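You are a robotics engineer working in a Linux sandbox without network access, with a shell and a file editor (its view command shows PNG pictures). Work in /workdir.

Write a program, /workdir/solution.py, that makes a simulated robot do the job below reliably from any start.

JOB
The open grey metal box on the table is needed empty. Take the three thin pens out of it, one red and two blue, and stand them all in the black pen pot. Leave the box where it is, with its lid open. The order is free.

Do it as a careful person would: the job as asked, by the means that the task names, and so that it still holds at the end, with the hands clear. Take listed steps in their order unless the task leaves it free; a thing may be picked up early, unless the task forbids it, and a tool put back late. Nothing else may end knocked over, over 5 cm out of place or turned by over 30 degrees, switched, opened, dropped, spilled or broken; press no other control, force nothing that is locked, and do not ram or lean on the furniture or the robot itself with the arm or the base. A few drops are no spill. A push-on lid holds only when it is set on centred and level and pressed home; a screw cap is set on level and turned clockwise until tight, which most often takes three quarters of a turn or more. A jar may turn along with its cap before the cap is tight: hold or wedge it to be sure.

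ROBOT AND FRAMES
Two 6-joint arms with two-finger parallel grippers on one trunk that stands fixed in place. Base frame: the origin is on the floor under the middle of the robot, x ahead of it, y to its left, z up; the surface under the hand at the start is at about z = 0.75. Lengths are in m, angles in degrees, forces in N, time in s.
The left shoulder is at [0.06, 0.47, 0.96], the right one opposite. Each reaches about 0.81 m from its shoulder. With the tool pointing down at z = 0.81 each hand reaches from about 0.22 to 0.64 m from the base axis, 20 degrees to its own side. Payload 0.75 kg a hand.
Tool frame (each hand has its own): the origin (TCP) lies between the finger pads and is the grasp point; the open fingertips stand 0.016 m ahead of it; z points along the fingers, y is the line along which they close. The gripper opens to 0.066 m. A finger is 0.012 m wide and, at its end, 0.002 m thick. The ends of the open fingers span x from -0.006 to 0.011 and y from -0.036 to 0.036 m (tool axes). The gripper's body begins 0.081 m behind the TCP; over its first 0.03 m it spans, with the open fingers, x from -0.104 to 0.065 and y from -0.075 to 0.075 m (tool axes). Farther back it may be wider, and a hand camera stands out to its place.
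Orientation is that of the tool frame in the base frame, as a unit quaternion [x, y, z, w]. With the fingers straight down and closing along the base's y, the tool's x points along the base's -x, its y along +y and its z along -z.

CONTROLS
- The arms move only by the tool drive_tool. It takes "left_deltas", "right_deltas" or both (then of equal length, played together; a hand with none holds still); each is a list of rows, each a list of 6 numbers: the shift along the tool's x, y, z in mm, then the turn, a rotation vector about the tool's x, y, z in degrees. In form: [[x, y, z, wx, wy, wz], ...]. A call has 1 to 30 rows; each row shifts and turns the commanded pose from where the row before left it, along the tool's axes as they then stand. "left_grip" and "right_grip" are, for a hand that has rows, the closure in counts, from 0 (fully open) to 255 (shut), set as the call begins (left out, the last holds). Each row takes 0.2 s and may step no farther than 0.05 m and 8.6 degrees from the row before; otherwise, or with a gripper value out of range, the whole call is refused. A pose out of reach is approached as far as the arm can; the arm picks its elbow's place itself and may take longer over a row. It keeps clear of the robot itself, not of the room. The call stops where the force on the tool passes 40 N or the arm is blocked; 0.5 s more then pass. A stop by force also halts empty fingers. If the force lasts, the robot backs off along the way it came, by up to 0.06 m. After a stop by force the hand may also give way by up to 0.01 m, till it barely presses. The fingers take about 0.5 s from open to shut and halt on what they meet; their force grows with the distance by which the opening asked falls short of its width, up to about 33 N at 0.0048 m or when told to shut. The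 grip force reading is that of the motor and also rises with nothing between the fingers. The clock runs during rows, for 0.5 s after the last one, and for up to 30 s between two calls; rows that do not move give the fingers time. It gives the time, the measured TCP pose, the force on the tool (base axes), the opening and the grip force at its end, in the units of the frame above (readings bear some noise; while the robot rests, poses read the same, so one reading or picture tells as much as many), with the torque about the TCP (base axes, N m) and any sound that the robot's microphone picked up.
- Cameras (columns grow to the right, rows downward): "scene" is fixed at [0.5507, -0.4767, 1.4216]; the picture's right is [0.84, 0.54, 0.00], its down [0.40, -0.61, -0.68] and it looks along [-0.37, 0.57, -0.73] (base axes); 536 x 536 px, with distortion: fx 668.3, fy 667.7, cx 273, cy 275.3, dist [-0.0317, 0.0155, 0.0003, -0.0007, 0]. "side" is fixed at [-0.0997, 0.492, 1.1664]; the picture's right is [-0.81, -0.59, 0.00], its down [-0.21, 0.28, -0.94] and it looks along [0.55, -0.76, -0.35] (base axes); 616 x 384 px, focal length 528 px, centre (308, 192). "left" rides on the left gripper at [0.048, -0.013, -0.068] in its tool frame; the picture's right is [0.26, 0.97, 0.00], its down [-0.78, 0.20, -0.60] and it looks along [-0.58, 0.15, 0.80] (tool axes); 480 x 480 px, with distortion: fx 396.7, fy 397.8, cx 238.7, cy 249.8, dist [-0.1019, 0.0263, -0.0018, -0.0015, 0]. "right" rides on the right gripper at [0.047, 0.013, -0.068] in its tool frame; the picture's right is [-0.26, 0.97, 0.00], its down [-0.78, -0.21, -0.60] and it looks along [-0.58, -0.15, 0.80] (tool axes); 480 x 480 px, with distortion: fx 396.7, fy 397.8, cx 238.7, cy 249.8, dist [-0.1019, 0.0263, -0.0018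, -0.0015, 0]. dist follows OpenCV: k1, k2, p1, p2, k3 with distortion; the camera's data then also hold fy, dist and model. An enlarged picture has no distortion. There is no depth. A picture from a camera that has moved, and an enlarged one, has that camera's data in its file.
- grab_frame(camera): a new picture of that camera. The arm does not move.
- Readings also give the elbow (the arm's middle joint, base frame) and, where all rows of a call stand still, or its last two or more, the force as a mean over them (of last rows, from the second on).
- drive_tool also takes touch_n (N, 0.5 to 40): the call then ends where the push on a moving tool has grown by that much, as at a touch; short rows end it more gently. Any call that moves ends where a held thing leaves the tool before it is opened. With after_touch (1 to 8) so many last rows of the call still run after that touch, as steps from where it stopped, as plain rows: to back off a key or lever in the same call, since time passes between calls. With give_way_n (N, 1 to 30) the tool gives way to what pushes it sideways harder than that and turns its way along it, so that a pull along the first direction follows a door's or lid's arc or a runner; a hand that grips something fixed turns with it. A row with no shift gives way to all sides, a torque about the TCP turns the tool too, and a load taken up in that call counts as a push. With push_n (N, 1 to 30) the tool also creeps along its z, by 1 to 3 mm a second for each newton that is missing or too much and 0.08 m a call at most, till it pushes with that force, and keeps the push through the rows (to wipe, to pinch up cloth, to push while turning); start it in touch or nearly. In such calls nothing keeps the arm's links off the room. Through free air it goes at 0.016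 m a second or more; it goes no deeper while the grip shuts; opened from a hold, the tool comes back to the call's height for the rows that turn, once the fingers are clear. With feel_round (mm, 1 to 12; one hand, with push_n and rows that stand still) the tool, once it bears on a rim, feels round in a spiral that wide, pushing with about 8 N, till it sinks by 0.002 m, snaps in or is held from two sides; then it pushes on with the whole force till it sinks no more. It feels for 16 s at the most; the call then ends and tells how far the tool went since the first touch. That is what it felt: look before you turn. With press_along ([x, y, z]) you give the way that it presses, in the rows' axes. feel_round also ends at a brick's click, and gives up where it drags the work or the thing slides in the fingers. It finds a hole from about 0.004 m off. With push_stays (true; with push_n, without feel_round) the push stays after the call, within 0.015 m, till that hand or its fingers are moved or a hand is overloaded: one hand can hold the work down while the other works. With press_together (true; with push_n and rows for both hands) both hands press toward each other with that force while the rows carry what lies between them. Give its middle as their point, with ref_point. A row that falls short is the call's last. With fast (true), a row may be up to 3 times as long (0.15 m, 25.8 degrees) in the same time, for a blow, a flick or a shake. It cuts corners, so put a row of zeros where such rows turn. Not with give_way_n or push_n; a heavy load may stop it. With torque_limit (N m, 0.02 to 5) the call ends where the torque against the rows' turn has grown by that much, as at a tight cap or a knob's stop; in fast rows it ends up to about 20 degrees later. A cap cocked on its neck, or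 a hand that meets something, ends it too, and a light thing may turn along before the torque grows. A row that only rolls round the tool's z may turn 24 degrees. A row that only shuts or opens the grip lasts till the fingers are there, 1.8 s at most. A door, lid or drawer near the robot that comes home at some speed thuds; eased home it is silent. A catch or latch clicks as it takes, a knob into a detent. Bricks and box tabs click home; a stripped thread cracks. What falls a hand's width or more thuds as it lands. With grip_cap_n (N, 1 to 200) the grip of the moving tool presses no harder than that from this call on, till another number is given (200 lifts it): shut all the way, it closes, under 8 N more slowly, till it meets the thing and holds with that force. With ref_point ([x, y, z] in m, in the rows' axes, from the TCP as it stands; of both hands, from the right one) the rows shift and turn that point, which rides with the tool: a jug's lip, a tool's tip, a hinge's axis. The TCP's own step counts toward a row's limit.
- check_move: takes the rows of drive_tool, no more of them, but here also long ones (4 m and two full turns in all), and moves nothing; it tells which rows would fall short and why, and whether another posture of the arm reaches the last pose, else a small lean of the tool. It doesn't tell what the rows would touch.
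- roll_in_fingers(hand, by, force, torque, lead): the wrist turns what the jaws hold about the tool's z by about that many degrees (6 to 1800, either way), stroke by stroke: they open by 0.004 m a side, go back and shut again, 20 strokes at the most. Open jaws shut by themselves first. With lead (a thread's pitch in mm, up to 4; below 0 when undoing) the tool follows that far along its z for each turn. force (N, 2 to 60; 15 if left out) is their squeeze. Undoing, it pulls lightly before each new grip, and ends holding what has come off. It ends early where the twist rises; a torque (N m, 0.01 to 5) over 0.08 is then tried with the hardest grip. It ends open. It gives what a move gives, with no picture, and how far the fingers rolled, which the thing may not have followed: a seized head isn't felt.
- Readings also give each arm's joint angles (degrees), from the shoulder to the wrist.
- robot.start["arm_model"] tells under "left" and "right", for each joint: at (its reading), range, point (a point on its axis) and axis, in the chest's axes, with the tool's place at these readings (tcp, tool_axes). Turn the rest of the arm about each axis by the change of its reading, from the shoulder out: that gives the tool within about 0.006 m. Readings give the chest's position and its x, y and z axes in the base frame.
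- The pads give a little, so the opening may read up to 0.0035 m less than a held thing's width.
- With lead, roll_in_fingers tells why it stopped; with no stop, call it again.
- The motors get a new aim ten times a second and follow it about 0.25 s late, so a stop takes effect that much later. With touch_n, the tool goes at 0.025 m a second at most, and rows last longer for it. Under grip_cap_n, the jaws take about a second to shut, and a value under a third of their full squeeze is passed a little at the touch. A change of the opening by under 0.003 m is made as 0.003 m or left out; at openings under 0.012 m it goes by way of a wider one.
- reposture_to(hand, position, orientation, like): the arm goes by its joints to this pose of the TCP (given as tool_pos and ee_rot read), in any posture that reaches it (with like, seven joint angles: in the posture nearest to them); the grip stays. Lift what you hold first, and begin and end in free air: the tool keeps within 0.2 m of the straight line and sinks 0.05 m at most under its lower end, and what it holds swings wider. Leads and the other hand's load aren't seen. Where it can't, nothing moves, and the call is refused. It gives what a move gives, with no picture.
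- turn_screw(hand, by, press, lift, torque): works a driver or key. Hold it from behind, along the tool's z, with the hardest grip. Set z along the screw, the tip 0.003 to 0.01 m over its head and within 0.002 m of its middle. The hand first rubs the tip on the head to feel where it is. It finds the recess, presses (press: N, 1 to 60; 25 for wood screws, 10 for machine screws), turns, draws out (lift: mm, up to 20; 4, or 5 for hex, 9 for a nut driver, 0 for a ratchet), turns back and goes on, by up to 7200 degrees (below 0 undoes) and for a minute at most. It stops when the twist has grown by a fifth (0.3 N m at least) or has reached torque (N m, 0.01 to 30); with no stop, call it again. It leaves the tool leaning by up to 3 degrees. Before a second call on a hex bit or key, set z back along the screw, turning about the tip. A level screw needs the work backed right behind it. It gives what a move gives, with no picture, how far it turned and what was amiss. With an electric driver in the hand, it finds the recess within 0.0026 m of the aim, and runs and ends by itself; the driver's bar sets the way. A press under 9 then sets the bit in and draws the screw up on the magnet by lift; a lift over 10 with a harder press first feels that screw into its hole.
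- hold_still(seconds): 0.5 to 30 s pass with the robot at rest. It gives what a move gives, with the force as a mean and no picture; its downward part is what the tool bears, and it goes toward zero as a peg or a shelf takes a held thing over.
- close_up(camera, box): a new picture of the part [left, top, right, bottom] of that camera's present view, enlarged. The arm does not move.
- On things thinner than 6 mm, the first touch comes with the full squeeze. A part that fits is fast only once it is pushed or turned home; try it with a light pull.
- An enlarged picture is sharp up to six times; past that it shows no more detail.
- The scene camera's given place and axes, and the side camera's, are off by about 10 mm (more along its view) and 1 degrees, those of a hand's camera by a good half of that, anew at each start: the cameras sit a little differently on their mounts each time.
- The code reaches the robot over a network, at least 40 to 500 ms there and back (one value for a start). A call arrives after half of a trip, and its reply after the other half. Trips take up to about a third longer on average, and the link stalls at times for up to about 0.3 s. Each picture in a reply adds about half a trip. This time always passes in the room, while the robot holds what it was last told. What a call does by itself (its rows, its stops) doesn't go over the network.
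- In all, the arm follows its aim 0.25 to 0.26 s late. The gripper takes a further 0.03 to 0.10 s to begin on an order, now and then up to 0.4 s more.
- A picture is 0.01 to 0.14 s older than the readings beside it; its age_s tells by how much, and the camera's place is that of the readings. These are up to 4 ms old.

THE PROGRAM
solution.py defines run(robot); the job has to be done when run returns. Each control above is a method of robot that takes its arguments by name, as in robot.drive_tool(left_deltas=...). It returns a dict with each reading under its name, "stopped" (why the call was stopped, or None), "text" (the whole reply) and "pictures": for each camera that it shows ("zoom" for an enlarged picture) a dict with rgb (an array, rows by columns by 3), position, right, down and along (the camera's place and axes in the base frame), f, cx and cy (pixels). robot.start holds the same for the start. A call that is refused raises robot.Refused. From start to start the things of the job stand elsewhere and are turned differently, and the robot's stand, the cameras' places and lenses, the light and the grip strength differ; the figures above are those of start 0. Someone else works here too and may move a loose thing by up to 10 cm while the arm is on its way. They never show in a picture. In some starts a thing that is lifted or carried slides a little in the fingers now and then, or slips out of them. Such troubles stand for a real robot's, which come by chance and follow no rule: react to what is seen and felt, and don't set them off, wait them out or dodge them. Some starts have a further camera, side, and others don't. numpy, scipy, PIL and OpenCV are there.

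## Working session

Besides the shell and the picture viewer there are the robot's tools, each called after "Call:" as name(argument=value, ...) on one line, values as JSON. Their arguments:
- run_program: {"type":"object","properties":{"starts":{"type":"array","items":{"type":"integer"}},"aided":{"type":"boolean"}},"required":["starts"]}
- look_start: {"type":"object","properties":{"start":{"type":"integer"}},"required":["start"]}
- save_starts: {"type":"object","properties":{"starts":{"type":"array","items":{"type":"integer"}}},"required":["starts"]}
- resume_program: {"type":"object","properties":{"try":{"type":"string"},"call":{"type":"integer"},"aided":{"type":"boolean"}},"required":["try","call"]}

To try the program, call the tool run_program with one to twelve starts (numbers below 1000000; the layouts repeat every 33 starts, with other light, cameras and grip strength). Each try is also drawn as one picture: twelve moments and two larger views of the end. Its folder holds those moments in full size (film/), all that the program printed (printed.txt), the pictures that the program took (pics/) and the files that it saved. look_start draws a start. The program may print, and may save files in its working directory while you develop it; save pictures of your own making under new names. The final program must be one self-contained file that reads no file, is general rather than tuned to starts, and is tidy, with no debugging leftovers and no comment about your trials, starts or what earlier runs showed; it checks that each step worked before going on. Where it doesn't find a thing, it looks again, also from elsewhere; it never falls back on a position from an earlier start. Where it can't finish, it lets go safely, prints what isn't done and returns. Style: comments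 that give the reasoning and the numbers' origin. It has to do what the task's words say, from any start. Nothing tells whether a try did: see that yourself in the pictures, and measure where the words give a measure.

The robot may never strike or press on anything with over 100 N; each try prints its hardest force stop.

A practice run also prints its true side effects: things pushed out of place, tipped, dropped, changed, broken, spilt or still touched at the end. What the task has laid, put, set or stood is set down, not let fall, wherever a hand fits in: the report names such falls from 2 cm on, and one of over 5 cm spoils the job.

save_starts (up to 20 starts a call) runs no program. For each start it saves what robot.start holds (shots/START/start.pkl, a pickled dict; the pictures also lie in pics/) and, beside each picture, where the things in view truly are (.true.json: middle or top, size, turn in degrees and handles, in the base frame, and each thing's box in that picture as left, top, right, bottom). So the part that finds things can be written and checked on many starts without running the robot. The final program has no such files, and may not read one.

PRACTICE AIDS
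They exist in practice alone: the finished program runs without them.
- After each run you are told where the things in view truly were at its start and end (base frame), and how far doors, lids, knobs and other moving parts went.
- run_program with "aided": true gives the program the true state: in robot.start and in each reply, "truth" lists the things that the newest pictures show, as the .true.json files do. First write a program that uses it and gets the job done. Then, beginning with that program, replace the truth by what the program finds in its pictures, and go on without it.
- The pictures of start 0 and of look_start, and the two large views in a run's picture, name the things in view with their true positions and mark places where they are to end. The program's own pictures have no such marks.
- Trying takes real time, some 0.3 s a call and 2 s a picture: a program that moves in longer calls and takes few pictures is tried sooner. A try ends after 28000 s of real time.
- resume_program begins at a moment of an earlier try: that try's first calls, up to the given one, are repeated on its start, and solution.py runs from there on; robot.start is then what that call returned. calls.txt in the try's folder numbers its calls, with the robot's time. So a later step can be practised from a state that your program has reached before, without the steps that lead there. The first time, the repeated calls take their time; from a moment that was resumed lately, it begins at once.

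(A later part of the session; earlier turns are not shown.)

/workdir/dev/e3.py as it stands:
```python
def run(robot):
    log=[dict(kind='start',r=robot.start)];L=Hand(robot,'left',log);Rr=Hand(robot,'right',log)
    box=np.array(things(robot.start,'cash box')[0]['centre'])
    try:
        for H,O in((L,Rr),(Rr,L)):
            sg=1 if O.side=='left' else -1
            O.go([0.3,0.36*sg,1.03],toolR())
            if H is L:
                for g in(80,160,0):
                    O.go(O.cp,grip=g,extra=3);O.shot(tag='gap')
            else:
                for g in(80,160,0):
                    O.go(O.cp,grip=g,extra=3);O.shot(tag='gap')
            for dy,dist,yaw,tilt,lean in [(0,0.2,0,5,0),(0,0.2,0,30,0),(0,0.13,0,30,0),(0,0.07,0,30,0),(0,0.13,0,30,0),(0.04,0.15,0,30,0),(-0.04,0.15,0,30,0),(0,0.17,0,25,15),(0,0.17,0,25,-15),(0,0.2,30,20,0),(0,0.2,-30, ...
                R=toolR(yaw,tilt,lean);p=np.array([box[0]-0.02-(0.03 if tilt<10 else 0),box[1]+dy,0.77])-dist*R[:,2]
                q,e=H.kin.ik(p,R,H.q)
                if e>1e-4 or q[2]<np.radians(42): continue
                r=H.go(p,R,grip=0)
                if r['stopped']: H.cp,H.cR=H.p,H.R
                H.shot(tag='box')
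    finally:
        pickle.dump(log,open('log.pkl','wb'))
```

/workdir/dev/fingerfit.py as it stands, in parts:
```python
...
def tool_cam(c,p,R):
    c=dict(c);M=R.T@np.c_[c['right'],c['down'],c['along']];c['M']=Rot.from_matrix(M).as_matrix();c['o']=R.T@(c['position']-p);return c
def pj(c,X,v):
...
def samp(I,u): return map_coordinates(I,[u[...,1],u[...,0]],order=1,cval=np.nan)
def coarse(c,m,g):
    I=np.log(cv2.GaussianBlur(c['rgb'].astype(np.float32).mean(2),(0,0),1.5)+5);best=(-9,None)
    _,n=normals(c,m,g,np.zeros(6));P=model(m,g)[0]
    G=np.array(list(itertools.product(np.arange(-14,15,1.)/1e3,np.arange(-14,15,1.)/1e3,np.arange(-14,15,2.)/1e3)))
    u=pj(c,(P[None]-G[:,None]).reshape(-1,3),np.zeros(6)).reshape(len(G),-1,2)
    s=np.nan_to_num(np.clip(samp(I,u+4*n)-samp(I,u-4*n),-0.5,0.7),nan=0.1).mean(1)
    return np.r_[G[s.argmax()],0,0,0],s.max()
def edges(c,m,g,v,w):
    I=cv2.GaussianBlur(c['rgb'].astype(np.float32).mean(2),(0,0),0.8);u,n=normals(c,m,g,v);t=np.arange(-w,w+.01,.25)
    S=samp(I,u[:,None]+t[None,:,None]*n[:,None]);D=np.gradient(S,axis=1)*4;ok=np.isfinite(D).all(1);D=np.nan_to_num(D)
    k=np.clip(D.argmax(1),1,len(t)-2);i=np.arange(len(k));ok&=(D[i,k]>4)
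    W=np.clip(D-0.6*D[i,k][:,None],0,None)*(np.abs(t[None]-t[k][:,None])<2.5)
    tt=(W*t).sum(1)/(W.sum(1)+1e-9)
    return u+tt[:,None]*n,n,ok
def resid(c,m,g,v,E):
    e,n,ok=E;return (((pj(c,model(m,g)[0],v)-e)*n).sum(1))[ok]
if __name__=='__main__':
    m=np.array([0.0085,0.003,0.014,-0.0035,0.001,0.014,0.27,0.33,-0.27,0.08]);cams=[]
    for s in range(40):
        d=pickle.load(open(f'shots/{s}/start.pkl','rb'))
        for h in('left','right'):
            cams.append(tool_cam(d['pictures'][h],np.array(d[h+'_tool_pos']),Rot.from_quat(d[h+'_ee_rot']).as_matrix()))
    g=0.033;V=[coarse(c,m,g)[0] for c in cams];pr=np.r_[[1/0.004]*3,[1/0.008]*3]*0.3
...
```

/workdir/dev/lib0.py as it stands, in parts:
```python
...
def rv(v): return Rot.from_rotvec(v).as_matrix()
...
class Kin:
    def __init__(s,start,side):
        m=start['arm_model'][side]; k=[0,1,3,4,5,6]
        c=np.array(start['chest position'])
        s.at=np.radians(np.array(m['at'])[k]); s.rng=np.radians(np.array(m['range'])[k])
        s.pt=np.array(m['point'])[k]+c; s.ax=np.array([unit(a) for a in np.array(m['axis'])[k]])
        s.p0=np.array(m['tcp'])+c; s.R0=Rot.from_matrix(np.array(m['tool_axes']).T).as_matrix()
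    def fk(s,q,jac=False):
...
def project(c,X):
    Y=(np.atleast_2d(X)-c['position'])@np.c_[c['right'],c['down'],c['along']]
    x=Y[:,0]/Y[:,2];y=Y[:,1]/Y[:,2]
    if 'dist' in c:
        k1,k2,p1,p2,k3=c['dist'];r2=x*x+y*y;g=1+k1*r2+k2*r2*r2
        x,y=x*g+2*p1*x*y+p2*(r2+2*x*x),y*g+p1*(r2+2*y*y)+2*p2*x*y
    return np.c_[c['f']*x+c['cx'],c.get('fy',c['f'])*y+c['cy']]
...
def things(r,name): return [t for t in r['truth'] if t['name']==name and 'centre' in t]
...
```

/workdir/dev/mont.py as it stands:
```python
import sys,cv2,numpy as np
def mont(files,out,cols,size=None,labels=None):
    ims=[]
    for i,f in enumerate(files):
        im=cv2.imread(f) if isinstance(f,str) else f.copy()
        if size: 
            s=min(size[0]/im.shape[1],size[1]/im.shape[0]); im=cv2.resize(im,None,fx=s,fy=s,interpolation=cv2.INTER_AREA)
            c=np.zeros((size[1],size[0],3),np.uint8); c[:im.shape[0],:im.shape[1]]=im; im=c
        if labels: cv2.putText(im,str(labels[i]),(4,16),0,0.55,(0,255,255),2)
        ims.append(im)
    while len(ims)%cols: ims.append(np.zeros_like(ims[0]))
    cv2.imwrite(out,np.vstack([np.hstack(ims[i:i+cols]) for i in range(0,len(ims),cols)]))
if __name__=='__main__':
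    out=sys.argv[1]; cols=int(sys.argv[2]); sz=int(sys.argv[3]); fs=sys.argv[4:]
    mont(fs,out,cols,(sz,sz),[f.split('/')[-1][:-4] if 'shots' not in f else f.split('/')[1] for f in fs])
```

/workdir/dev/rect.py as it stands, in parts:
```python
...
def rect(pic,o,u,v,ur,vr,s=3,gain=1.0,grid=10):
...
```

```bash
cd /workdir; cat > dev/fingerfit2.py <<'E'
from fingerfit import *
from scipy.sparse import lil_matrix
m=np.array([0.0095,-0.0003,0.016,-0.0003,-0.0007,0.0151,0.2,0.44,-0.363,0.1]);groups=[]
for s in(4,25,28,37):
    log=pickle.load(open(f'runs/007_start{s}/log.pkl','rb'))
    for h in('left','right'):
        groups.append([(tool_cam(l['pic'],l['p'],l['R']),l['gap']/2) for l in log if l['kind']=='pic' and l['tag']=='gap' and l['side']==h])
n0=len(groups)
for s in range(40):
    d=pickle.load(open(f'shots/{s}/start.pkl','rb'))
    for h in('left','right'):
        groups.append([(tool_cam(d['pictures'][h],np.array(d[h+'_tool_pos']),Rot.from_quat(d[h+'_ee_rot']).as_matrix()),0.033)])
for G in groups:
    for c,g in G: c['o']=np.array([0.048,0.013*np.sign(c['o'][1]),-0.068]) if 0 else c['o']
print(np.mean([G[0][0]['o'] for G in groups[::2]],0),np.mean([G[0][0]['o'] for G in groups[1::2]],0),[np.round(c['o'],4) for c,g in groups[0]],[g for c,g in groups[0]])
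V=[coarse(G[-1][0],m,G[-1][1])[0] for G in groups];pr=np.r_[[1/0.004]*3,[1/0.008]*3]*0.1
for w in(10,5,3,3):
    E=[[edges(c,m,g,v,w) for c,g in G] for G,v in zip(groups,V)]
    def f(x):
        return np.concatenate([np.concatenate([resid(c,x[:10],g,x[10+6*i:16+6*i],e) for (c,g),e in zip(G,E[i])]+[x[10+6*i:16+6*i]*pr]) for i,G in enumerate(groups)])
    x0=np.r_[m,np.concatenate(V)];S=lil_matrix((len(f(x0)),len(x0)),dtype=int);S[:,:10]=1;k=0
    for i in range(len(groups)): n=sum(e[2].sum() for e in E[i])+6;S[k:k+n,10+6*i:16+6*i]=1;k+=n
    s=least_squares(f,x0,jac_sparsity=S,loss='soft_l1',f_scale=0.5,x_scale='jac',max_nfev=30,tr_options=dict(atol=1e-10,btol=1e-10));m=s.x[:10];V=list(s.x[10:].reshape(-1,6))
    print(w,np.round(m,4).tolist(),np.median(np.abs(s.fun)),np.round(np.mean(V[::2],0),4),np.round(np.mean(V[1::2],0),4),np.round(np.std(V,0),4))
print([[round(float(np.median(np.abs(resid(c,m,g,v,e)))),2) for (c,g),e in zip(G,EE)] for G,v,EE in zip(groups[:n0],V,E)])
print(np.round(np.array(V)[:n0]*[1e3,1e3,1e3,57,57,57],1))
pickle.dump((m,V),open('dev/mounts2.pkl','wb'))
E
time PYTHONPATH=dev python3 dev/fingerfit2.py;  python3 dev/mont.py pics/m.png 5 320 $(ls runs/007_start28/pics/*_left.png | tail -15)
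```

```text
Traceback (most recent call last):
  File "/workdir/dev/fingerfit2.py", line 1, in <module>
    from fingerfit import *
  File "/workdir/dev/fingerfit.py", line 1, in <module>
    import pickle,numpy as np,cv2,sys,itertools
ModuleNotFoundError: No module named 'cv2'

real	0m0.110s
user	0m0.158s
sys	0m0.011s
```

View /workdir/pics/m.png

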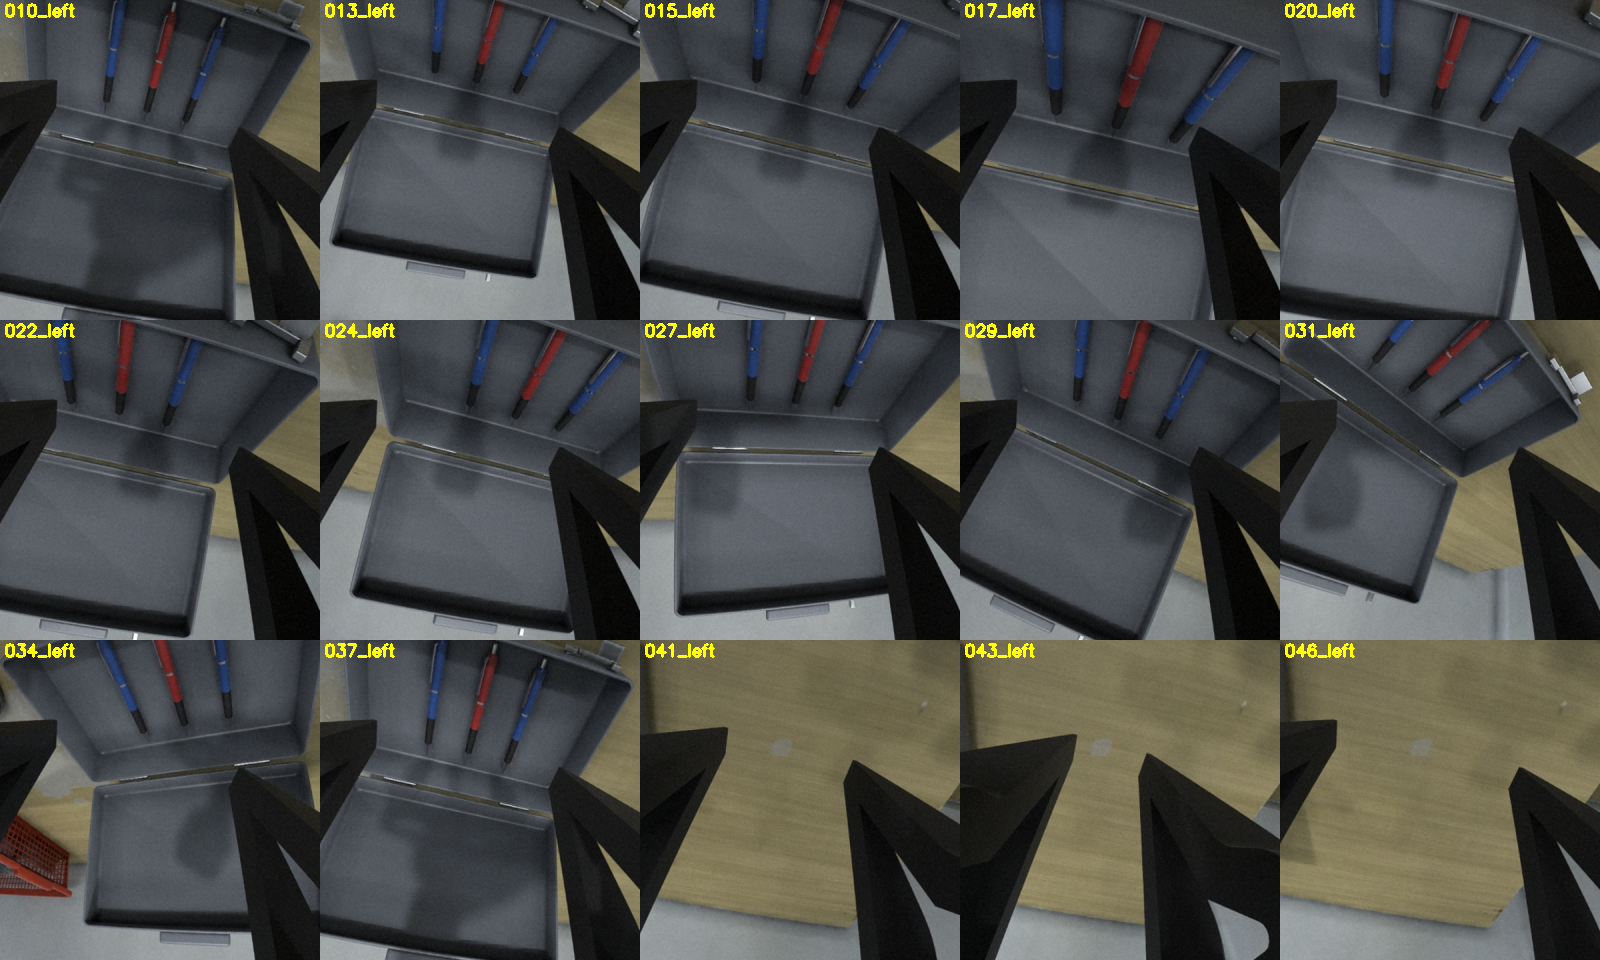

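```bash
cd /workdir; time python3 dev/fingerfit2.py
```

```text
[ 0.04803288 -0.01242917 -0.0670901 ] [ 0.04791966  0.01306139 -0.06740208] [array([ 0.0481, -0.0124, -0.0668]), array([ 0.048 , -0.0126, -0.0669]), array([ 0.048 , -0.0126, -0.0668])] [0.02245, 0.01245, 0.03305]
10 [0.0093, 0.0003, 0.0168, -0.0007, -0.0001, 0.0159, 0.1879, 0.4755, -0.3707, 0.1046] 0.09935456195865221 [-0.0009  0.0001 -0.0008 -0.0054  0.0013 -0.0056] [0.0002 0.0005 0.0005 0.0016 0.0004 0.0033] [0.0048 0.0033 0.0059 0.0075 0.0056 0.0076]
5 [0.0096, 0.0002, 0.017, -0.0004, -0.0001, 0.0161, 0.1873, 0.4781, -0.3701, 0.1045] 0.09328032452963793 [-0.0005  0.0001 -0.0006 -0.0053  0.0007 -0.0054] [ 0.0005  0.0005  0.0007  0.0018 -0.0001  0.0033] [0.0048 0.0033 0.006  0.0076 0.0055 0.0075]
3 [0.0096, 0.0002, 0.017, -0.0004, -0.0001, 0.0161, 0.1872, 0.4782, -0.3687, 0.1039] 0.09090576956230939 [-0.0005  0.0001 -0.0006 -0.005   0.0005 -0.0051] [ 0.0005  0.0005  0.0007  0.0015 -0.      0.0031] [0.0048 0.0033 0.0059 0.007  0.0056 0.0073]
3 [0.0096, 0.0002, 0.017, -0.0005, -0.0001, 0.0161, 0.1873, 0.4779, -0.3685, 0.1039] 0.09035972372456659 [-0.0005  0.0001 -0.0006 -0.005   0.0005 -0.0051] [0.0005 0.0005 0.0007 0.0014 0.     0.0031] [0.0048 0.0033 0.0059 0.007  0.0056 0.0073]
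[[0.66, 0.33, 0.19], [0.25, 0.25, 0.43], [0.32, 0.26, 0.42], [0.55, 0.25, 0.15], [0.69, 0.17, 0.44], [0.21, 0.34, 0.36], [0.31, 0.33, 0.74], [0.22, 0.24, 0.21]]
[[-12.4   6.9  10.9  -0.2   0.3   0.4]
 [  1.1   3.2   2.4  -0.1   0.5  -0.4]
 [ -2.    4.4  -1.4   0.1   0.2   0.3]
 [ -3.8  -3.3  -6.7   0.    0.3  -0.2]
 [ -1.6   5.1  -2.9   0.3  -0.1  -0.4]
 [ -4.1  -2.3  11.5  -0.1   0.1   0.1]
 [  8.5  -2.2  -5.8   0.3   0.1  -0.5]
 [ -1.4   1.8  -2.6   0.2   0.    0.1]]
real	0m33.634s
user	0m41.276s
sys	0m1.217s
```

```bash
cd /workdir; cat > dev/penfit.py <<'E'
from fingerfit import *
FM=np.array([0.0096,0.0002,0.017,-0.0005,-0.0001,0.0161,0.1873,0.4779,-0.3685,0.1039])
def mount(cs):
    v=coarse(cs[-1][0],FM,cs[-1][1])[0];pr=np.r_[[1/0.005]*3,[1/0.008]*3]*0.3
    for w in(6,3):
        E=[edges(c,FM,g,v,w) for c,g in cs]
        v=least_squares(lambda x:np.concatenate([resid(c,FM,g,x,e) for (c,g),e in zip(cs,E)]+[x*pr]),v,loss='soft_l1',f_scale=0.5).x
    c=cs[0][0];return c['o']+v[:3],rv(v[3:])@c['M']
def posed(pic,p,R,mt):
    M=R@mt[1];return dict(pic,position=p+R@mt[0],right=M[:,0],down=M[:,1],along=M[:,2])
def chroma(pic,col):
    im=cv2.GaussianBlur(pic['rgb'].astype(np.float32),(0,0),0.7);R,G,B=im.transpose(2,0,1)
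    return ((B-R)/(B+R+20),B-R,im.mean(2)) if col=='b' else ((R-G)/(R+G+20),R-G,im.mean(2))
def frame(c,P,d):
    v=c['position']-P;v=v-np.outer(v@d,d);v/=np.linalg.norm(v,axis=1)[:,None];return v,np.cross(d,v)
def measure(c,ch,top,d,reach):
    s=np.arange(0.014,0.087,0.002);s=s[np.abs(s-0.0573)>0.005];P=top+s[:,None]*d;v,n=frame(c,P,d);t=np.arange(-reach,reach,0.0001)
    U=project(c,(P[:,None]+t[None,:,None]*n[:,None]).reshape(-1,3)).reshape(len(s),len(t),2);S=samp(ch[0],U);out=[]
    for i in range(len(s)):
        y=S[i]
        if not np.isfinite(y).all():continue
        pk=np.percentile(y[y>0.2],60) if (y>0.2).sum()>50 else 0
        if pk<0.25:continue
        bg=np.median(y[y<0.17]) if (y<0.17).any() else 0
        k=np.where(y>(pk+bg)/2)[0]
        if k[0]<5 or k[-1]>len(t)-6 or not 0.0065<t[k[-1]]-t[k[0]]<0.013:continue
        out.append((s[i],U[i,k[0]],U[i,k[-1]],t[k[0]],t[k[-1]]))
    return out
def marks(c,ch,top,d):
    s=np.arange(0.035,0.115,0.0001);P=top+s[:,None]*d;v,n=frame(c,P,d)
    Q=np.stack([P+0.005*(v*np.cos(a)+n*np.sin(a)) for a in(-.5,-.25,0,.25,.5)]);U=project(c,Q.reshape(-1,3)).reshape(5,-1,2)
    y=samp(ch[0],U).mean(0);z=samp(ch[1],U).mean(0)
    if not np.isfinite(y[150:]).all() or (y>0.25).sum()<100:return None
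    k=np.where(y>0.22)[0][-1];lv=np.median(z[max(k-150,0):k-30]);k=np.where(z[:k+30]>lv/2)[0][-1]
    if k<400:return None
    a,b=k-400,k-230;w=np.nan_to_num(np.clip(lv*0.7-z[a:b],0,None))
    if w.sum()<1:return None
    j=int(round((w*np.arange(a,b)).sum()/w.sum()));return U[2,j],U[2,k]
def ray(c,u):
    u=np.atleast_2d(u);K=np.array([[c['f'],0,c['cx']],[0,c.get('fy',c['f']),c['cy']],[0,0,1]])
    x=cv2.undistortPointsIter(u.reshape(-1,1,2).astype(float),K,np.array(c.get('dist',np.zeros(5)),float),None,None,(3,20,1e-9)).reshape(-1,2)
    r=np.c_[x,np.ones(len(x))];return r/np.linalg.norm(r,axis=1)[:,None]
def moved(c,x,pivot):
    Q=rv(x[3:]);return dict(c,position=pivot+Q@(c['position']-pivot)+x[:3],right=Q@c['right'],down=Q@c['down'],along=Q@c['along'])
def truepose(c,pivot,cen,rad=0.005):
    ch={k:chroma(c,k) for k in'br'};d=np.array([1.,0,0]);pens=[(cen+[-0.071,y,0],k) for y,k in((-0.05,'b'),(0,'r'),(0.05,'b'))]
    best=(-1,0)
    for dx in np.arange(-0.05,0.051,0.005):
      for dy in np.arange(-0.04,0.041,0.003):
        for yaw in(-0.08,0,0.08):
            x=np.r_[dx,dy,0,0,0,yaw];cc=moved(c,x,pivot);sc=sum(np.nansum(np.clip(samp(ch[k][0],project(cc,t+np.arange(0.01,0.089,0.005)[:,None]*d)),0,0.3))-np.nansum(np.clip(samp(ch[k][0],project(cc,t+np.arange(0.093,0.12,0.005)[:,None]*d)),0,0.3)) for t,k in pens)
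            if sc>best[0]:best=(sc,x)
    x=best[1]
    for reach in(0.018,0.012,0.009,0.009):
        cc=moved(c,x,pivot);obs=[]
        for t,k in pens:
            m=measure(cc,ch[k],t,d,reach)
            if len(m)<6:continue
            mk=marks(cc,ch[k],t,d);obs.append((t,ray(c,[a[1] for a in m]),ray(c,[a[2] for a in m]),None if mk is None else ray(c,mk),np.array([a[0] for a in m])))
        if len(obs)<3:return None
        def f(x,parts=False):
            cc=moved(c,x,pivot);M=np.c_[cc['right'],cc['down'],cc['along']];o=cc['position'];res=[];W=[];K=[]
            for t,ra,rb,mk,s in obs:
                e=[]
                for r in(ra,rb):
                    n=np.cross(r@M.T,d);n/=np.linalg.norm(n,axis=1)[:,None];e.append(n@(t-o))
                res.append((e[0]+e[1])/2/0.0002);W.append(np.c_[s,np.abs(e[0]-e[1]),np.linalg.norm(t+s[:,None]*d-o,axis=1)])
                if mk is not None:
                    for r,s0 in zip(mk@M.T,(0.0573,0.0891)):
                        v,n=frame(cc,t[None],d);Q=t+0.005*v[0];ss=((o-Q)+r*(((Q-o)@v[0])/(r@v[0])))@d;res.append([(ss-s0)/0.0003]);K.append(ss-s0)
            return (W,K) if parts else np.concatenate(res+[x[:3]/0.05,x[3:]/0.2])
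        x=least_squares(f,x,loss='soft_l1').x
    return x,f(x,True),np.median(np.abs(f(x)))
if __name__=='__main__':
    data=[]
    for s in(4,25,28,37):
        log=pickle.load(open(f'runs/007_start{s}/log.pkl','rb'));cen=np.array(things(log[0]['r'],'cash box')[0]['centre']);cen=np.array([cen[0]-0.002,cen[1],0.759])
        for h in('left','right'):
            mt=mount([(tool_cam(l['pic'],l['p'],l['R']),l['gap']/2) for l in log if l['kind']=='pic' and l['tag']=='gap' and l['side']==h])
            for l in log:
                if l['kind']=='go':g=l
                if l['kind']=='pic' and l['tag']=='box' and l['side']==h:
                    c=posed(l['pic'],l['p'],l['R'],mt);r=truepose(c,l['p'],cen)
                    if r is None:print(s,h,'none');continue
                    x,(W,K),e=r;W=np.vstack(W)
                    print(s,h[0],np.round(np.degrees(l['q'])).astype(int),'dp',np.round(x[:3]*1e3,1),'dw',np.round(np.degrees(x[3:]),1),'e %.1f'%e,'w %.2f'%(1e3*np.median(W[:,1])),'K',np.round(np.abs(K).max()*1e3,1) if len(K) else None,len(K))
                    data.append(dict(s=s,h=h,x=x,q=l['q'],qc=g['qc'],p=l['p'],R=l['R'],W=W,K=K,start=log[0]['r']['arm_model']))
    pickle.dump(data,open('dev/poseerr.pkl','wb'))
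E
time python3 dev/penfit.py
```

```text
4 l [ 69  30  72 -30  69  78] dp [-12.3  -7.6  -4. ] dw [-1.6 -2.6  0.7] e 0.2 w 9.50 K 0.2 6
4 l [ 66  36  74 -32  60  80] dp [-9.8 -6.5 -2.8] dw [-1.9 -2.3  0.7] e 0.4 w 9.40 K 0.4 6
4 l [ 63  43  73 -33  55  80] dp [-7.5 -5.9 -0.8] dw [-2.4 -2.2  0.9] e 0.5 w 9.39 K 0.9 6
4 l [ 66  38  74 -32  60  80] dp [-9.3 -5.6 -1.7] dw [-2.1 -2.1  0.8] e 0.5 w 9.40 K 0.7 6
4 l [ 65  30  85 -32  57  81] dp [-9.2 -4.7 -1.6] dw [-2.  -1.5  0.7] e 0.3 w 9.59 K 0.3 6
4 l [ 68  42  62 -30  68  78] dp [-11.   -7.5  -3.1] dw [-1.9 -2.8  0.7] e 0.5 w 9.10 K 0.4 6
4 l [ 60  22  93 -22  43  76] dp [-10.   -5.8   0.4] dw [-2.  -1.7  1. ] e 0.3 w 9.70 K 0.3 6
4 l [ 57  23  79 -10  60  31] dp [-7.4 -7.1  2.9] dw [-1.4 -1.1  1. ] e 0.3 w 9.80 K 0.6 6
4 r [ 70  33  68 -30  70  78] dp [-1.9 -3.4  1. ] dw [ 0.  -3.1 -2.6] e 0.2 w 9.70 K 0.2 6
4 r [ 67  39  68 -31  64  79] dp [-0.3 -2.2  0.7] dw [ 0.  -2.8 -2.3] e 0.3 w 9.70 K 0.4 6
4 r [ 64  46  66 -32  58  79] dp [ 1.  -0.9  2.2] dw [-0.4 -2.6 -2.2] e 0.5 w 9.59 K 0.7 6
4 r [ 66  42  68 -32  62  79] dp [-0.5 -2.4  1.1] dw [-0.3 -2.9 -2.2] e 0.3 w 9.59 K 0.4 6
4 r [ 69  46  54 -30  71  77] dp [-0.2 -1.8  2.6] dw [-0.1 -2.3 -2.8] e 0.3 w 9.70 K 0.5 6
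4 r [ 66  32  82 -32  59  81] dp [-2.2 -2.7 -1.5] dw [-0.2 -4.1 -1.9] e 0.3 w 9.40 K 0.8 6
4 r [ 61  25  90 -23  44  78] dp [-4.  -2.4 -3.6] dw [-0.4 -3.3 -1.9] e 0.5 w 9.20 K 0.6 6
4 r [ 58  26  75 -11  62  32] dp [-8.5 -3.9 -4.6] dw [-0.7 -3.8 -2.4] e 0.5 w 8.80 K 0.3 6
25 l [ 69  28  76 -30  67  79] dp [-11.9  -7.5  -4.5] dw [-1.1 -3.  -0.5] e 0.3 w 9.40 K 0.2 6
25 l [ 66  34  77 -32  59  80] dp [-9.7 -6.3 -2.6] dw [-1.2 -2.6 -0.6] e 0.3 w 9.39 K 0.5 6
25 l [ 62  42  76 -34  53  81] dp [-7.2 -5.7 -1.1] dw [-1.6 -2.4 -0.4] e 0.5 w 9.39 K 1.1 6
25 l [ 65  37  77 -32  58  81] dp [-9.1 -5.7 -2.2] dw [-1.2 -2.4 -0.3] e 0.4 w 9.50 K 0.8 6
25 l [ 65  28  89 -33  56  82] dp [-8.7 -4.4 -1.3] dw [-1.4 -1.6 -0.6] e 0.3 w 9.60 K 0.6 6
25 l [ 68  40  65 -31  66  79] dp [-10.4  -7.8  -3.6] dw [-1.  -3.1 -0.5] e 0.5 w 9.05 K 0.6 6
25 l [ 60  21  96 -23  42  77] dp [-9.8 -4.8  0.3] dw [-1.7 -2.1 -0.3] e 0.2 w 9.70 K 0.5 6
25 l [ 57  22  82 -10  59  31] dp [-7.  -6.7  1.9] dw [-1.2 -1.7 -0.1] e 0.2 w 9.70 K 0.5 6
25 r [ 70  34  66 -30  71  78] dp [-7.7  6.5  2.4] dw [-0.2 -4.4  3.5] e 0.2 w 9.60 K 0.2 6
25 r [ 67  41  66 -31  64  79] dp [-6.5  7.1  2.7] dw [-0.5 -3.9  3.9] e 0.3 w 9.60 K 0.4 6
25 r [ 64  48  64 -32  59  79] dp [-5.8  8.7  3.5] dw [-1.  -3.7  4.2] e 0.5 w 9.39 K 1.0 6
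25 r [ 67  44  66 -31  63  79] dp [-6.3  7.1  3. ] dw [-0.8 -3.8  4.1] e 0.3 w 9.50 K 0.5 6
25 r [ 69  48  50 -30  73  76] dp [-5.4  7.4  4.8] dw [-0.7 -3.5  3.3] e 0.2 w 9.60 K 0.7 6
25 r [ 66  34  79 -32  61  80] dp [-8.2  6.1 -0.8] dw [-0.7 -4.8  4.2] e 0.4 w 9.34 K 0.7 6
25 r [ 62  26  88 -23  45  78] dp [-10.9   6.1  -1.3] dw [-0.5 -5.5  4. ] e 0.3 w 9.10 K 0.5 6
25 r [ 59  28  72 -11  63  32] dp [-12.5   3.2  -2.4] dw [-0.3 -6.1  3.3] e 0.5 w 9.60 K 0.1 6
28 l [57 29 64 -4 83 57] dp [ -8.2 -10.8  -0. ] dw [-0.9 -3.9 -0.3] e 0.5 w 9.40 K 0.6 6
28 l [ 71  22  89 -32  64  84] dp [-11.2 -12.9  -0.4] dw [-1.2 -3.7 -1.5] e 0.3 w 9.30 K 0.4 6
28 l [ 68  26  91 -34  55  86] dp [-10.3 -13.2  -0.2] dw [-1.3 -3.5 -1.7] e 0.3 w 9.30 K 0.6 6
28 l [ 64  34  90 -37  49  87] dp [ -7.9 -12.9   0.6] dw [-1.6 -3.2 -1.6] e 0.5 w 9.39 K 1.2 6
28 l [ 67  29  91 -35  54  86] dp [ -9.9 -12.6   0.1] dw [-1.4 -3.4 -1.4] e 0.3 w 9.40 K 0.9 6
28 l [ 67  21 100 -35  53  87] dp [ -9.3 -12.1   0.9] dw [-1.2 -2.5 -1.7] e 0.3 w 9.50 K 0.5 6
28 l [ 70  31  80 -32  62  84] dp [-11.6 -13.6  -1. ] dw [-1.2 -4.1 -1.4] e 0.5 w 9.09 K 0.7 6
28 l [ 70  41  59 -29  85  71] dp [-11.4 -12.   -2.3] dw [-0.7 -4.1 -1.3] e 0.6 w 9.40 K 0.4 6
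28 l [ 62  13 108 -25  39  82] dp [ -9.4 -11.9   2.2] dw [-1.3 -2.9 -1.3] e 0.3 w 9.60 K 0.4 6
28 left none
28 l [ 58  15  94 -12  56  34] dp [ -7.6 -11.1   2.9] dw [-0.8 -3.  -1.1] e 0.3 w 9.70 K 0.4 6
28 l [57 29 65 -4 83 57] dp [ -8.6 -10.8  -0.2] dw [-0.8 -3.6 -0.1] e 0.5 w 9.40 K 0.6 6
28 r [ 75  40  56 -30  77  80] dp [-3.7  4.1  4.8] dw [-1.3 -4.8  2.1] e 0.2 w 9.60 K 0.3 4
28 r [ 72  46  57 -30  70  81] dp [-3.   3.8  4.8] dw [-1.6 -4.7  2.7] e 0.2 w 9.59 K 0.3 6
28 r [ 69  52  56 -31  64  81] dp [-2.3  6.   4.9] dw [-2.2 -4.5  3.2] e 0.5 w 9.39 K 1.1 6
28 r [ 72  48  57 -31  69  81] dp [-3.   4.1  4.4] dw [-2.1 -4.7  2.8] e 0.4 w 9.49 K 0.7 6
28 r [ 71  38  72 -32  65  83] dp [-5.1  3.2  0.8] dw [-1.7 -5.9  3.4] e 0.3 w 9.39 K 0.7 6
28 r [ 68  29  83 -24  49  83] dp [-6.5  3.2 -1.3] dw [-1.5 -5.7  3.4] e 0.3 w 9.30 K 0.5 6
28 r [ 64  30  67 -12  66  38] dp [-9.6 -0.5 -3. ] dw [-1.4 -6.2  2.8] e 0.5 w 9.50 K 0.1 6
37 l [ 69  30  74 -30  68  79] dp [-11.1  -6.6  -3.8] dw [-1.8 -1.9  1.3] e 0.3 w 9.40 K 0.2 6
37 l [ 66  36  74 -32  60  80] dp [-9.5 -5.8 -2.8] dw [-1.8 -2.   1.3] e 0.3 w 9.39 K 0.6 6
37 l [ 63  43  72 -33  55  80] dp [-6.1 -6.4 -0.5] dw [-1.8 -1.1  1.3] e 0.2 w 9.39 K 0.3 6
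37 l [ 66  39  74 -32  60  80] dp [-8.9 -5.6 -2.4] dw [-1.9 -2.   1.3] e 0.4 w 9.39 K 1.0 6
37 l [ 65  30  86 -33  57  81] dp [-8.4 -4.9 -1.1] dw [-1.9 -1.1  1.4] e 0.5 w 9.60 K 0.4 6
37 l [ 68  42  61 -30  68  78] dp [-9.3 -7.1 -2.7] dw [-1.5 -1.8  1.2] e 0.3 w 9.25 K 0.2 6
37 l [ 60  22  93 -22  43  77] dp [-7.3 -4.2  0.6] dw [-2.2 -0.6  1.5] e 0.3 w 9.65 K 0.7 6
37 l [ 58  23  79 -10  60  32] dp [-6.3 -5.3  1.9] dw [-1.6 -0.7  1.5] e 0.2 w 9.80 K 0.9 6
37 r [ 70  33  69 -30  70  79] dp [-1.4 -2.9  1.2] dw [ 0.4 -3.  -2.1] e 0.2 w 9.60 K 0.3 4
37 r [ 67  39  69 -32  62  80] dp [-0.2 -2.3  1.2] dw [ 0.3 -2.6 -1.9] e 0.2 w 9.60 K 0.4 6
37 r [ 64  46  68 -33  57  80] dp [ 0.7 -1.1  1.8] dw [-0.1 -2.5 -1.7] e 0.5 w 9.49 K 0.7 6
37 r [ 66  42  69 -32  62  80] dp [-0.1 -1.7  1.8] dw [ 0.  -2.7 -1.7] e 0.3 w 9.59 K 0.5 6
37 r [ 69  46  54 -30  71  77] dp [ 0.2 -1.6  2.6] dw [ 0.2 -2.2 -2.2] e 0.3 w 9.70 K 0.8 6
37 r [ 66  33  82 -33  59  81] dp [-1.5 -3.1 -0.8] dw [ 0.4 -3.7 -1.5] e 0.2 w 9.40 K 0.3 6
37 r [ 61  25  91 -23  44  78] dp [-4.1 -2.8 -3.9] dw [ 0.1 -3.1 -1.5] e 0.3 w 9.20 K 0.4 6
37 r [ 58  26  75 -11  62  32] dp [-9.4 -3.9 -5. ] dw [-0.4 -3.8 -1.9] e 0.5 w 9.40 K 0.3 6
real	0m45.936s
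user	0m45.908s
sys	0m0.483s
```

```bash
cd /workdir; python3 - <<'E'
import sys;sys.path.insert(0,'dev')
from rect import *
out=[]
for s in(15,3,2):
    d=pickle.load(open(f'shots/{s}/start.pkl','rb'))
    out.append(rect(d['pictures']['scene'],np.array([0,0,0.83]),np.array([0,1,0]),np.array([1,0,0]),(-560,560),(-100,340),s=1.2,gain=2.2,grid=20)[120:])
cv2.imwrite('pics/m.png',np.vstack(out[:3]))
E_=[]
for s in(4,25,28,37):
    log=pickle.load(open(f'runs/007_start{s}/log.pkl','rb'));K={h:Kin(log[0]['r'],h) for h in('left','right')}
    for l in log:
        if l['kind']=='go':
            h=l['side'];r=l['r'];q=np.radians(np.array(r[h+'_joint angles'])[[0,1,3,4,5,6]]);p,R=K[h].fk(q)
            E_.append(np.r_[(p-r[h+'_tool_pos'])*1e3,np.degrees(Rot.from_matrix(R@Rot.from_quat(r[h+'_ee_rot']).as_matrix().T).as_rotvec())])
print(np.std(E_,0).round(2),np.abs(E_).max(0).round(2))
for h in K:
    p,R,J=K[h].fk(np.zeros(6),True);print(h,p.round(4),R.round(3).tolist(),J[3:].T.round(3).tolist())
E
```

```text
[0.28 0.25 0.32 0.06 0.06 0.06] [0.75 0.69 0.92 0.15 0.12 0.16]
left [0.1196 0.47   1.7596] [[1.0, 0.001, -0.001], [-0.001, 1.0, 0.0], [0.001, -0.0, 1.0]] [[0.0, 0.0, -1.0], [-0.0, 1.0, 0.0], [-0.0, 1.0, -0.0], [0.0, 0.0, -1.0], [-0.0, 1.0, 0.0], [0.0, -0.0, -1.0]]
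right [ 0.1194 -0.47    1.7596] [[1.0, -0.001, -0.001], [0.001, 1.0, -0.0], [0.001, 0.0, 1.0]] [[0.0, 0.0, 1.0], [-0.0, 1.0, 0.0], [-0.0, 1.0, -0.0], [-0.0, -0.0, 1.0], [0.0, 1.0, 0.0], [-0.0, -0.0, 1.0]]
```

View /workdir/pics/m.png

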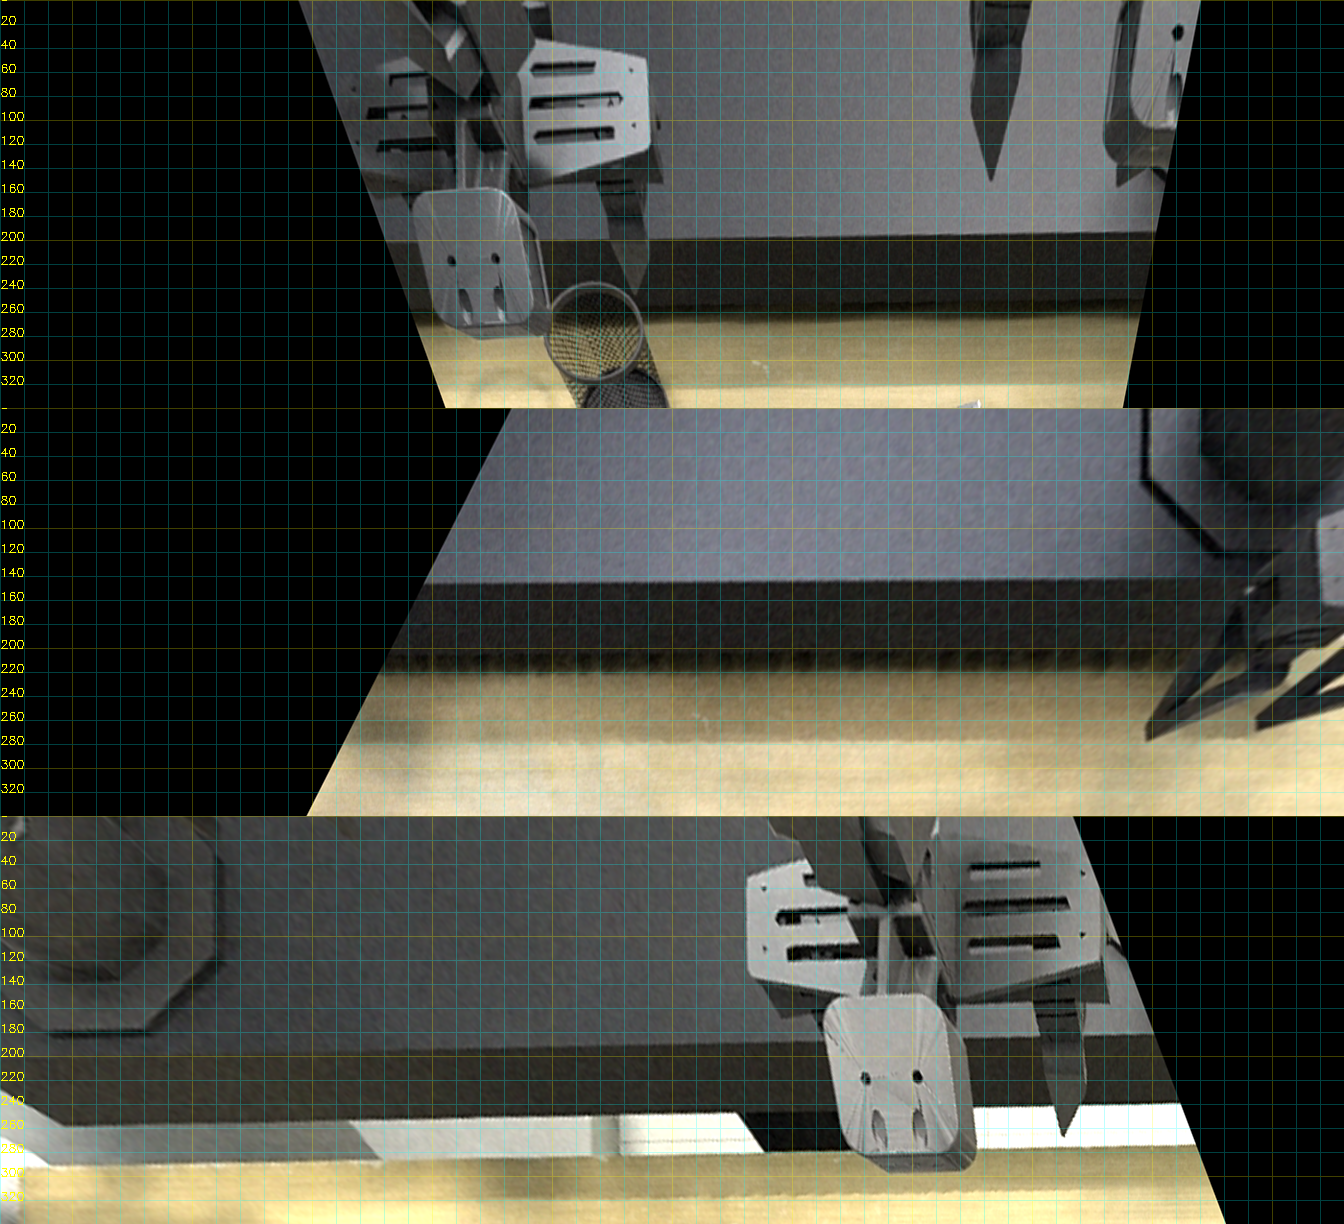

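```bash
cd /workdir; cat > dev/errmodel.py <<'E'
from penfit import *
data=pickle.load(open('dev/poseerr.pkl','rb'))
W=np.r_[[1/0.001]*3,[1/np.radians(0.4)]*3]
for s in(4,25,28,37):
    log=pickle.load(open(f'runs/007_start{s}/log.pkl','rb'))
    for h in('left','right'):
        K=Kin(log[0]['r'],h);D=[d for d in data if d['s']==s and d['h']==h]
        X=np.array([d['x'] for d in D]);out=[]
        for name in('base','tool','joint','joint+tool'):
            A=[]
            for d in D:
                J=K.fk(d['q'],True)[2];T=np.kron(np.eye(2),d['R'])
                A.append({'base':np.eye(6),'tool':T,'joint':J,'joint+tool':np.c_[J,T[:,:3]]}[name]*W[:,None])
            A=np.vstack(A);n=A.shape[1];pr=np.eye(n)*(1/0.05)
            if n==9:pr[6:,6:]=np.eye(3)/0.005
            x=np.linalg.lstsq(np.vstack([A,pr]),np.r_[(X*W).ravel(),np.zeros(n)],rcond=None)[0]
            r=((X*W).ravel()-A@x).reshape(-1,6)/W
            out.append('%s %.1fmm %.2f°'%(name,1e3*np.sqrt((r[:,:3]**2).sum(1).mean()),np.degrees(np.sqrt((r[:,3:]**2).sum(1).mean()))))
            if name=='joint':dq=np.degrees(x).round(1)
        print(s,h,' | '.join(out),dq,np.degrees(x[:6]).round(1),(x[6:]*1e3).round(1))
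E
python3 dev/errmodel.py
```

```text
4 left base 2.8mm 0.63° | tool 3.5mm 0.64° | joint 3.5mm 0.80° | joint+tool 3.3mm 0.72° [ 1.6 -0.5  1.8 -2.2 -2.   4.5] [ 1.5  0.3 -0.1 -1.9 -1.2  3.9] [4.3 4.1 0.1]
4 right base 3.9mm 0.67° | tool 4.2mm 0.96° | joint 3.2mm 1.13° | joint+tool 1.8mm 1.07° [ 1.2 -0.3  1.5 -4.1  0.   5.3] [ 1.2 -2.   2.2 -3.8  0.9  4.7] [ 3.9  4.2 11.5]
25 left base 2.7mm 0.59° | tool 3.4mm 0.69° | joint 3.6mm 0.86° | joint+tool 3.4mm 0.79° [ 1.7 -0.6  2.  -2.6 -2.2  3.5] [ 1.5  0.2  0.4 -2.3 -1.6  2.9] [ 3.9  3.6 -0.3]
25 right base 3.7mm 0.96° | tool 3.7mm 1.35° | joint 3.2mm 1.14° | joint+tool 1.9mm 1.04° [ 2.1 -1.   2.9 -4.9 -2.9  1. ] [ 2.  -2.7  3.3 -4.6 -1.9  0.3] [ 5.3  3.9 11.7]
28 left base 2.1mm 0.75° | tool 3.4mm 1.01° | joint 3.0mm 1.17° | joint+tool 2.8mm 0.94° [ 2.4  0.1  0.5 -3.1 -1.6  3.1] [ 1.9  0.4 -0.6 -3.  -1.2  2.4] [6.5 1.2 1.2]
28 right base 4.3mm 0.83° | tool 4.2mm 1.40° | joint 3.3mm 1.05° | joint+tool 2.0mm 0.99° [ 2.1 -0.4  1.8 -5.9 -1.1  1.2] [ 2.  -2.1  2.8 -5.7 -0.5  0.7] [ 4.1  4.8 10. ]
37 left base 2.6mm 0.60° | tool 3.0mm 0.53° | joint 3.0mm 0.67° | joint+tool 2.7mm 0.63° [ 1.3 -0.3  1.2 -1.5 -1.4  4.3] [ 1.   0.5 -0.1 -1.4 -1.1  3.7] [ 4.   2.2 -2.3]
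37 right base 4.2mm 0.63° | tool 4.5mm 0.95° | joint 3.4mm 1.08° | joint+tool 1.7mm 1.02° [ 1.1 -0.5  1.8 -3.8 -0.5  4.8] [ 1.1 -2.6  2.9 -3.6  0.3  4.3] [ 3.2  4.7 12.8]
```

```bash
cd /workdir; python3 - <<'E'
import cv2,numpy as np
def g(f,b,s):
    im=cv2.imread(f)[b[1]:b[3],b[0]:b[2]];im=(255*(im/255.)**0.7).astype(np.uint8);return cv2.resize(im,(s,s),interpolation=cv2.INTER_CUBIC)
import glob
a=sorted(glob.glob('runs/007_start28/pics/*_left.png'));b=sorted(glob.glob('runs/007_start4/pics/*_right.png'))
cv2.imwrite('pics/m.png',np.vstack([np.hstack([g(a[1],(220,0,480,260),520),g(a[4],(100,0,400,300),520),g(b[5],(0,0,300,300),520)]),np.hstack([g('shots/5/pics/000_scene.png',(260,230,500,470),520),g('shots/8/pics/000_scene.png',(60,220,340,500),520),g('shots/13/pics/000_right.png',(80,130,300,350),520)])]))
E
```

```text
(no output)
```

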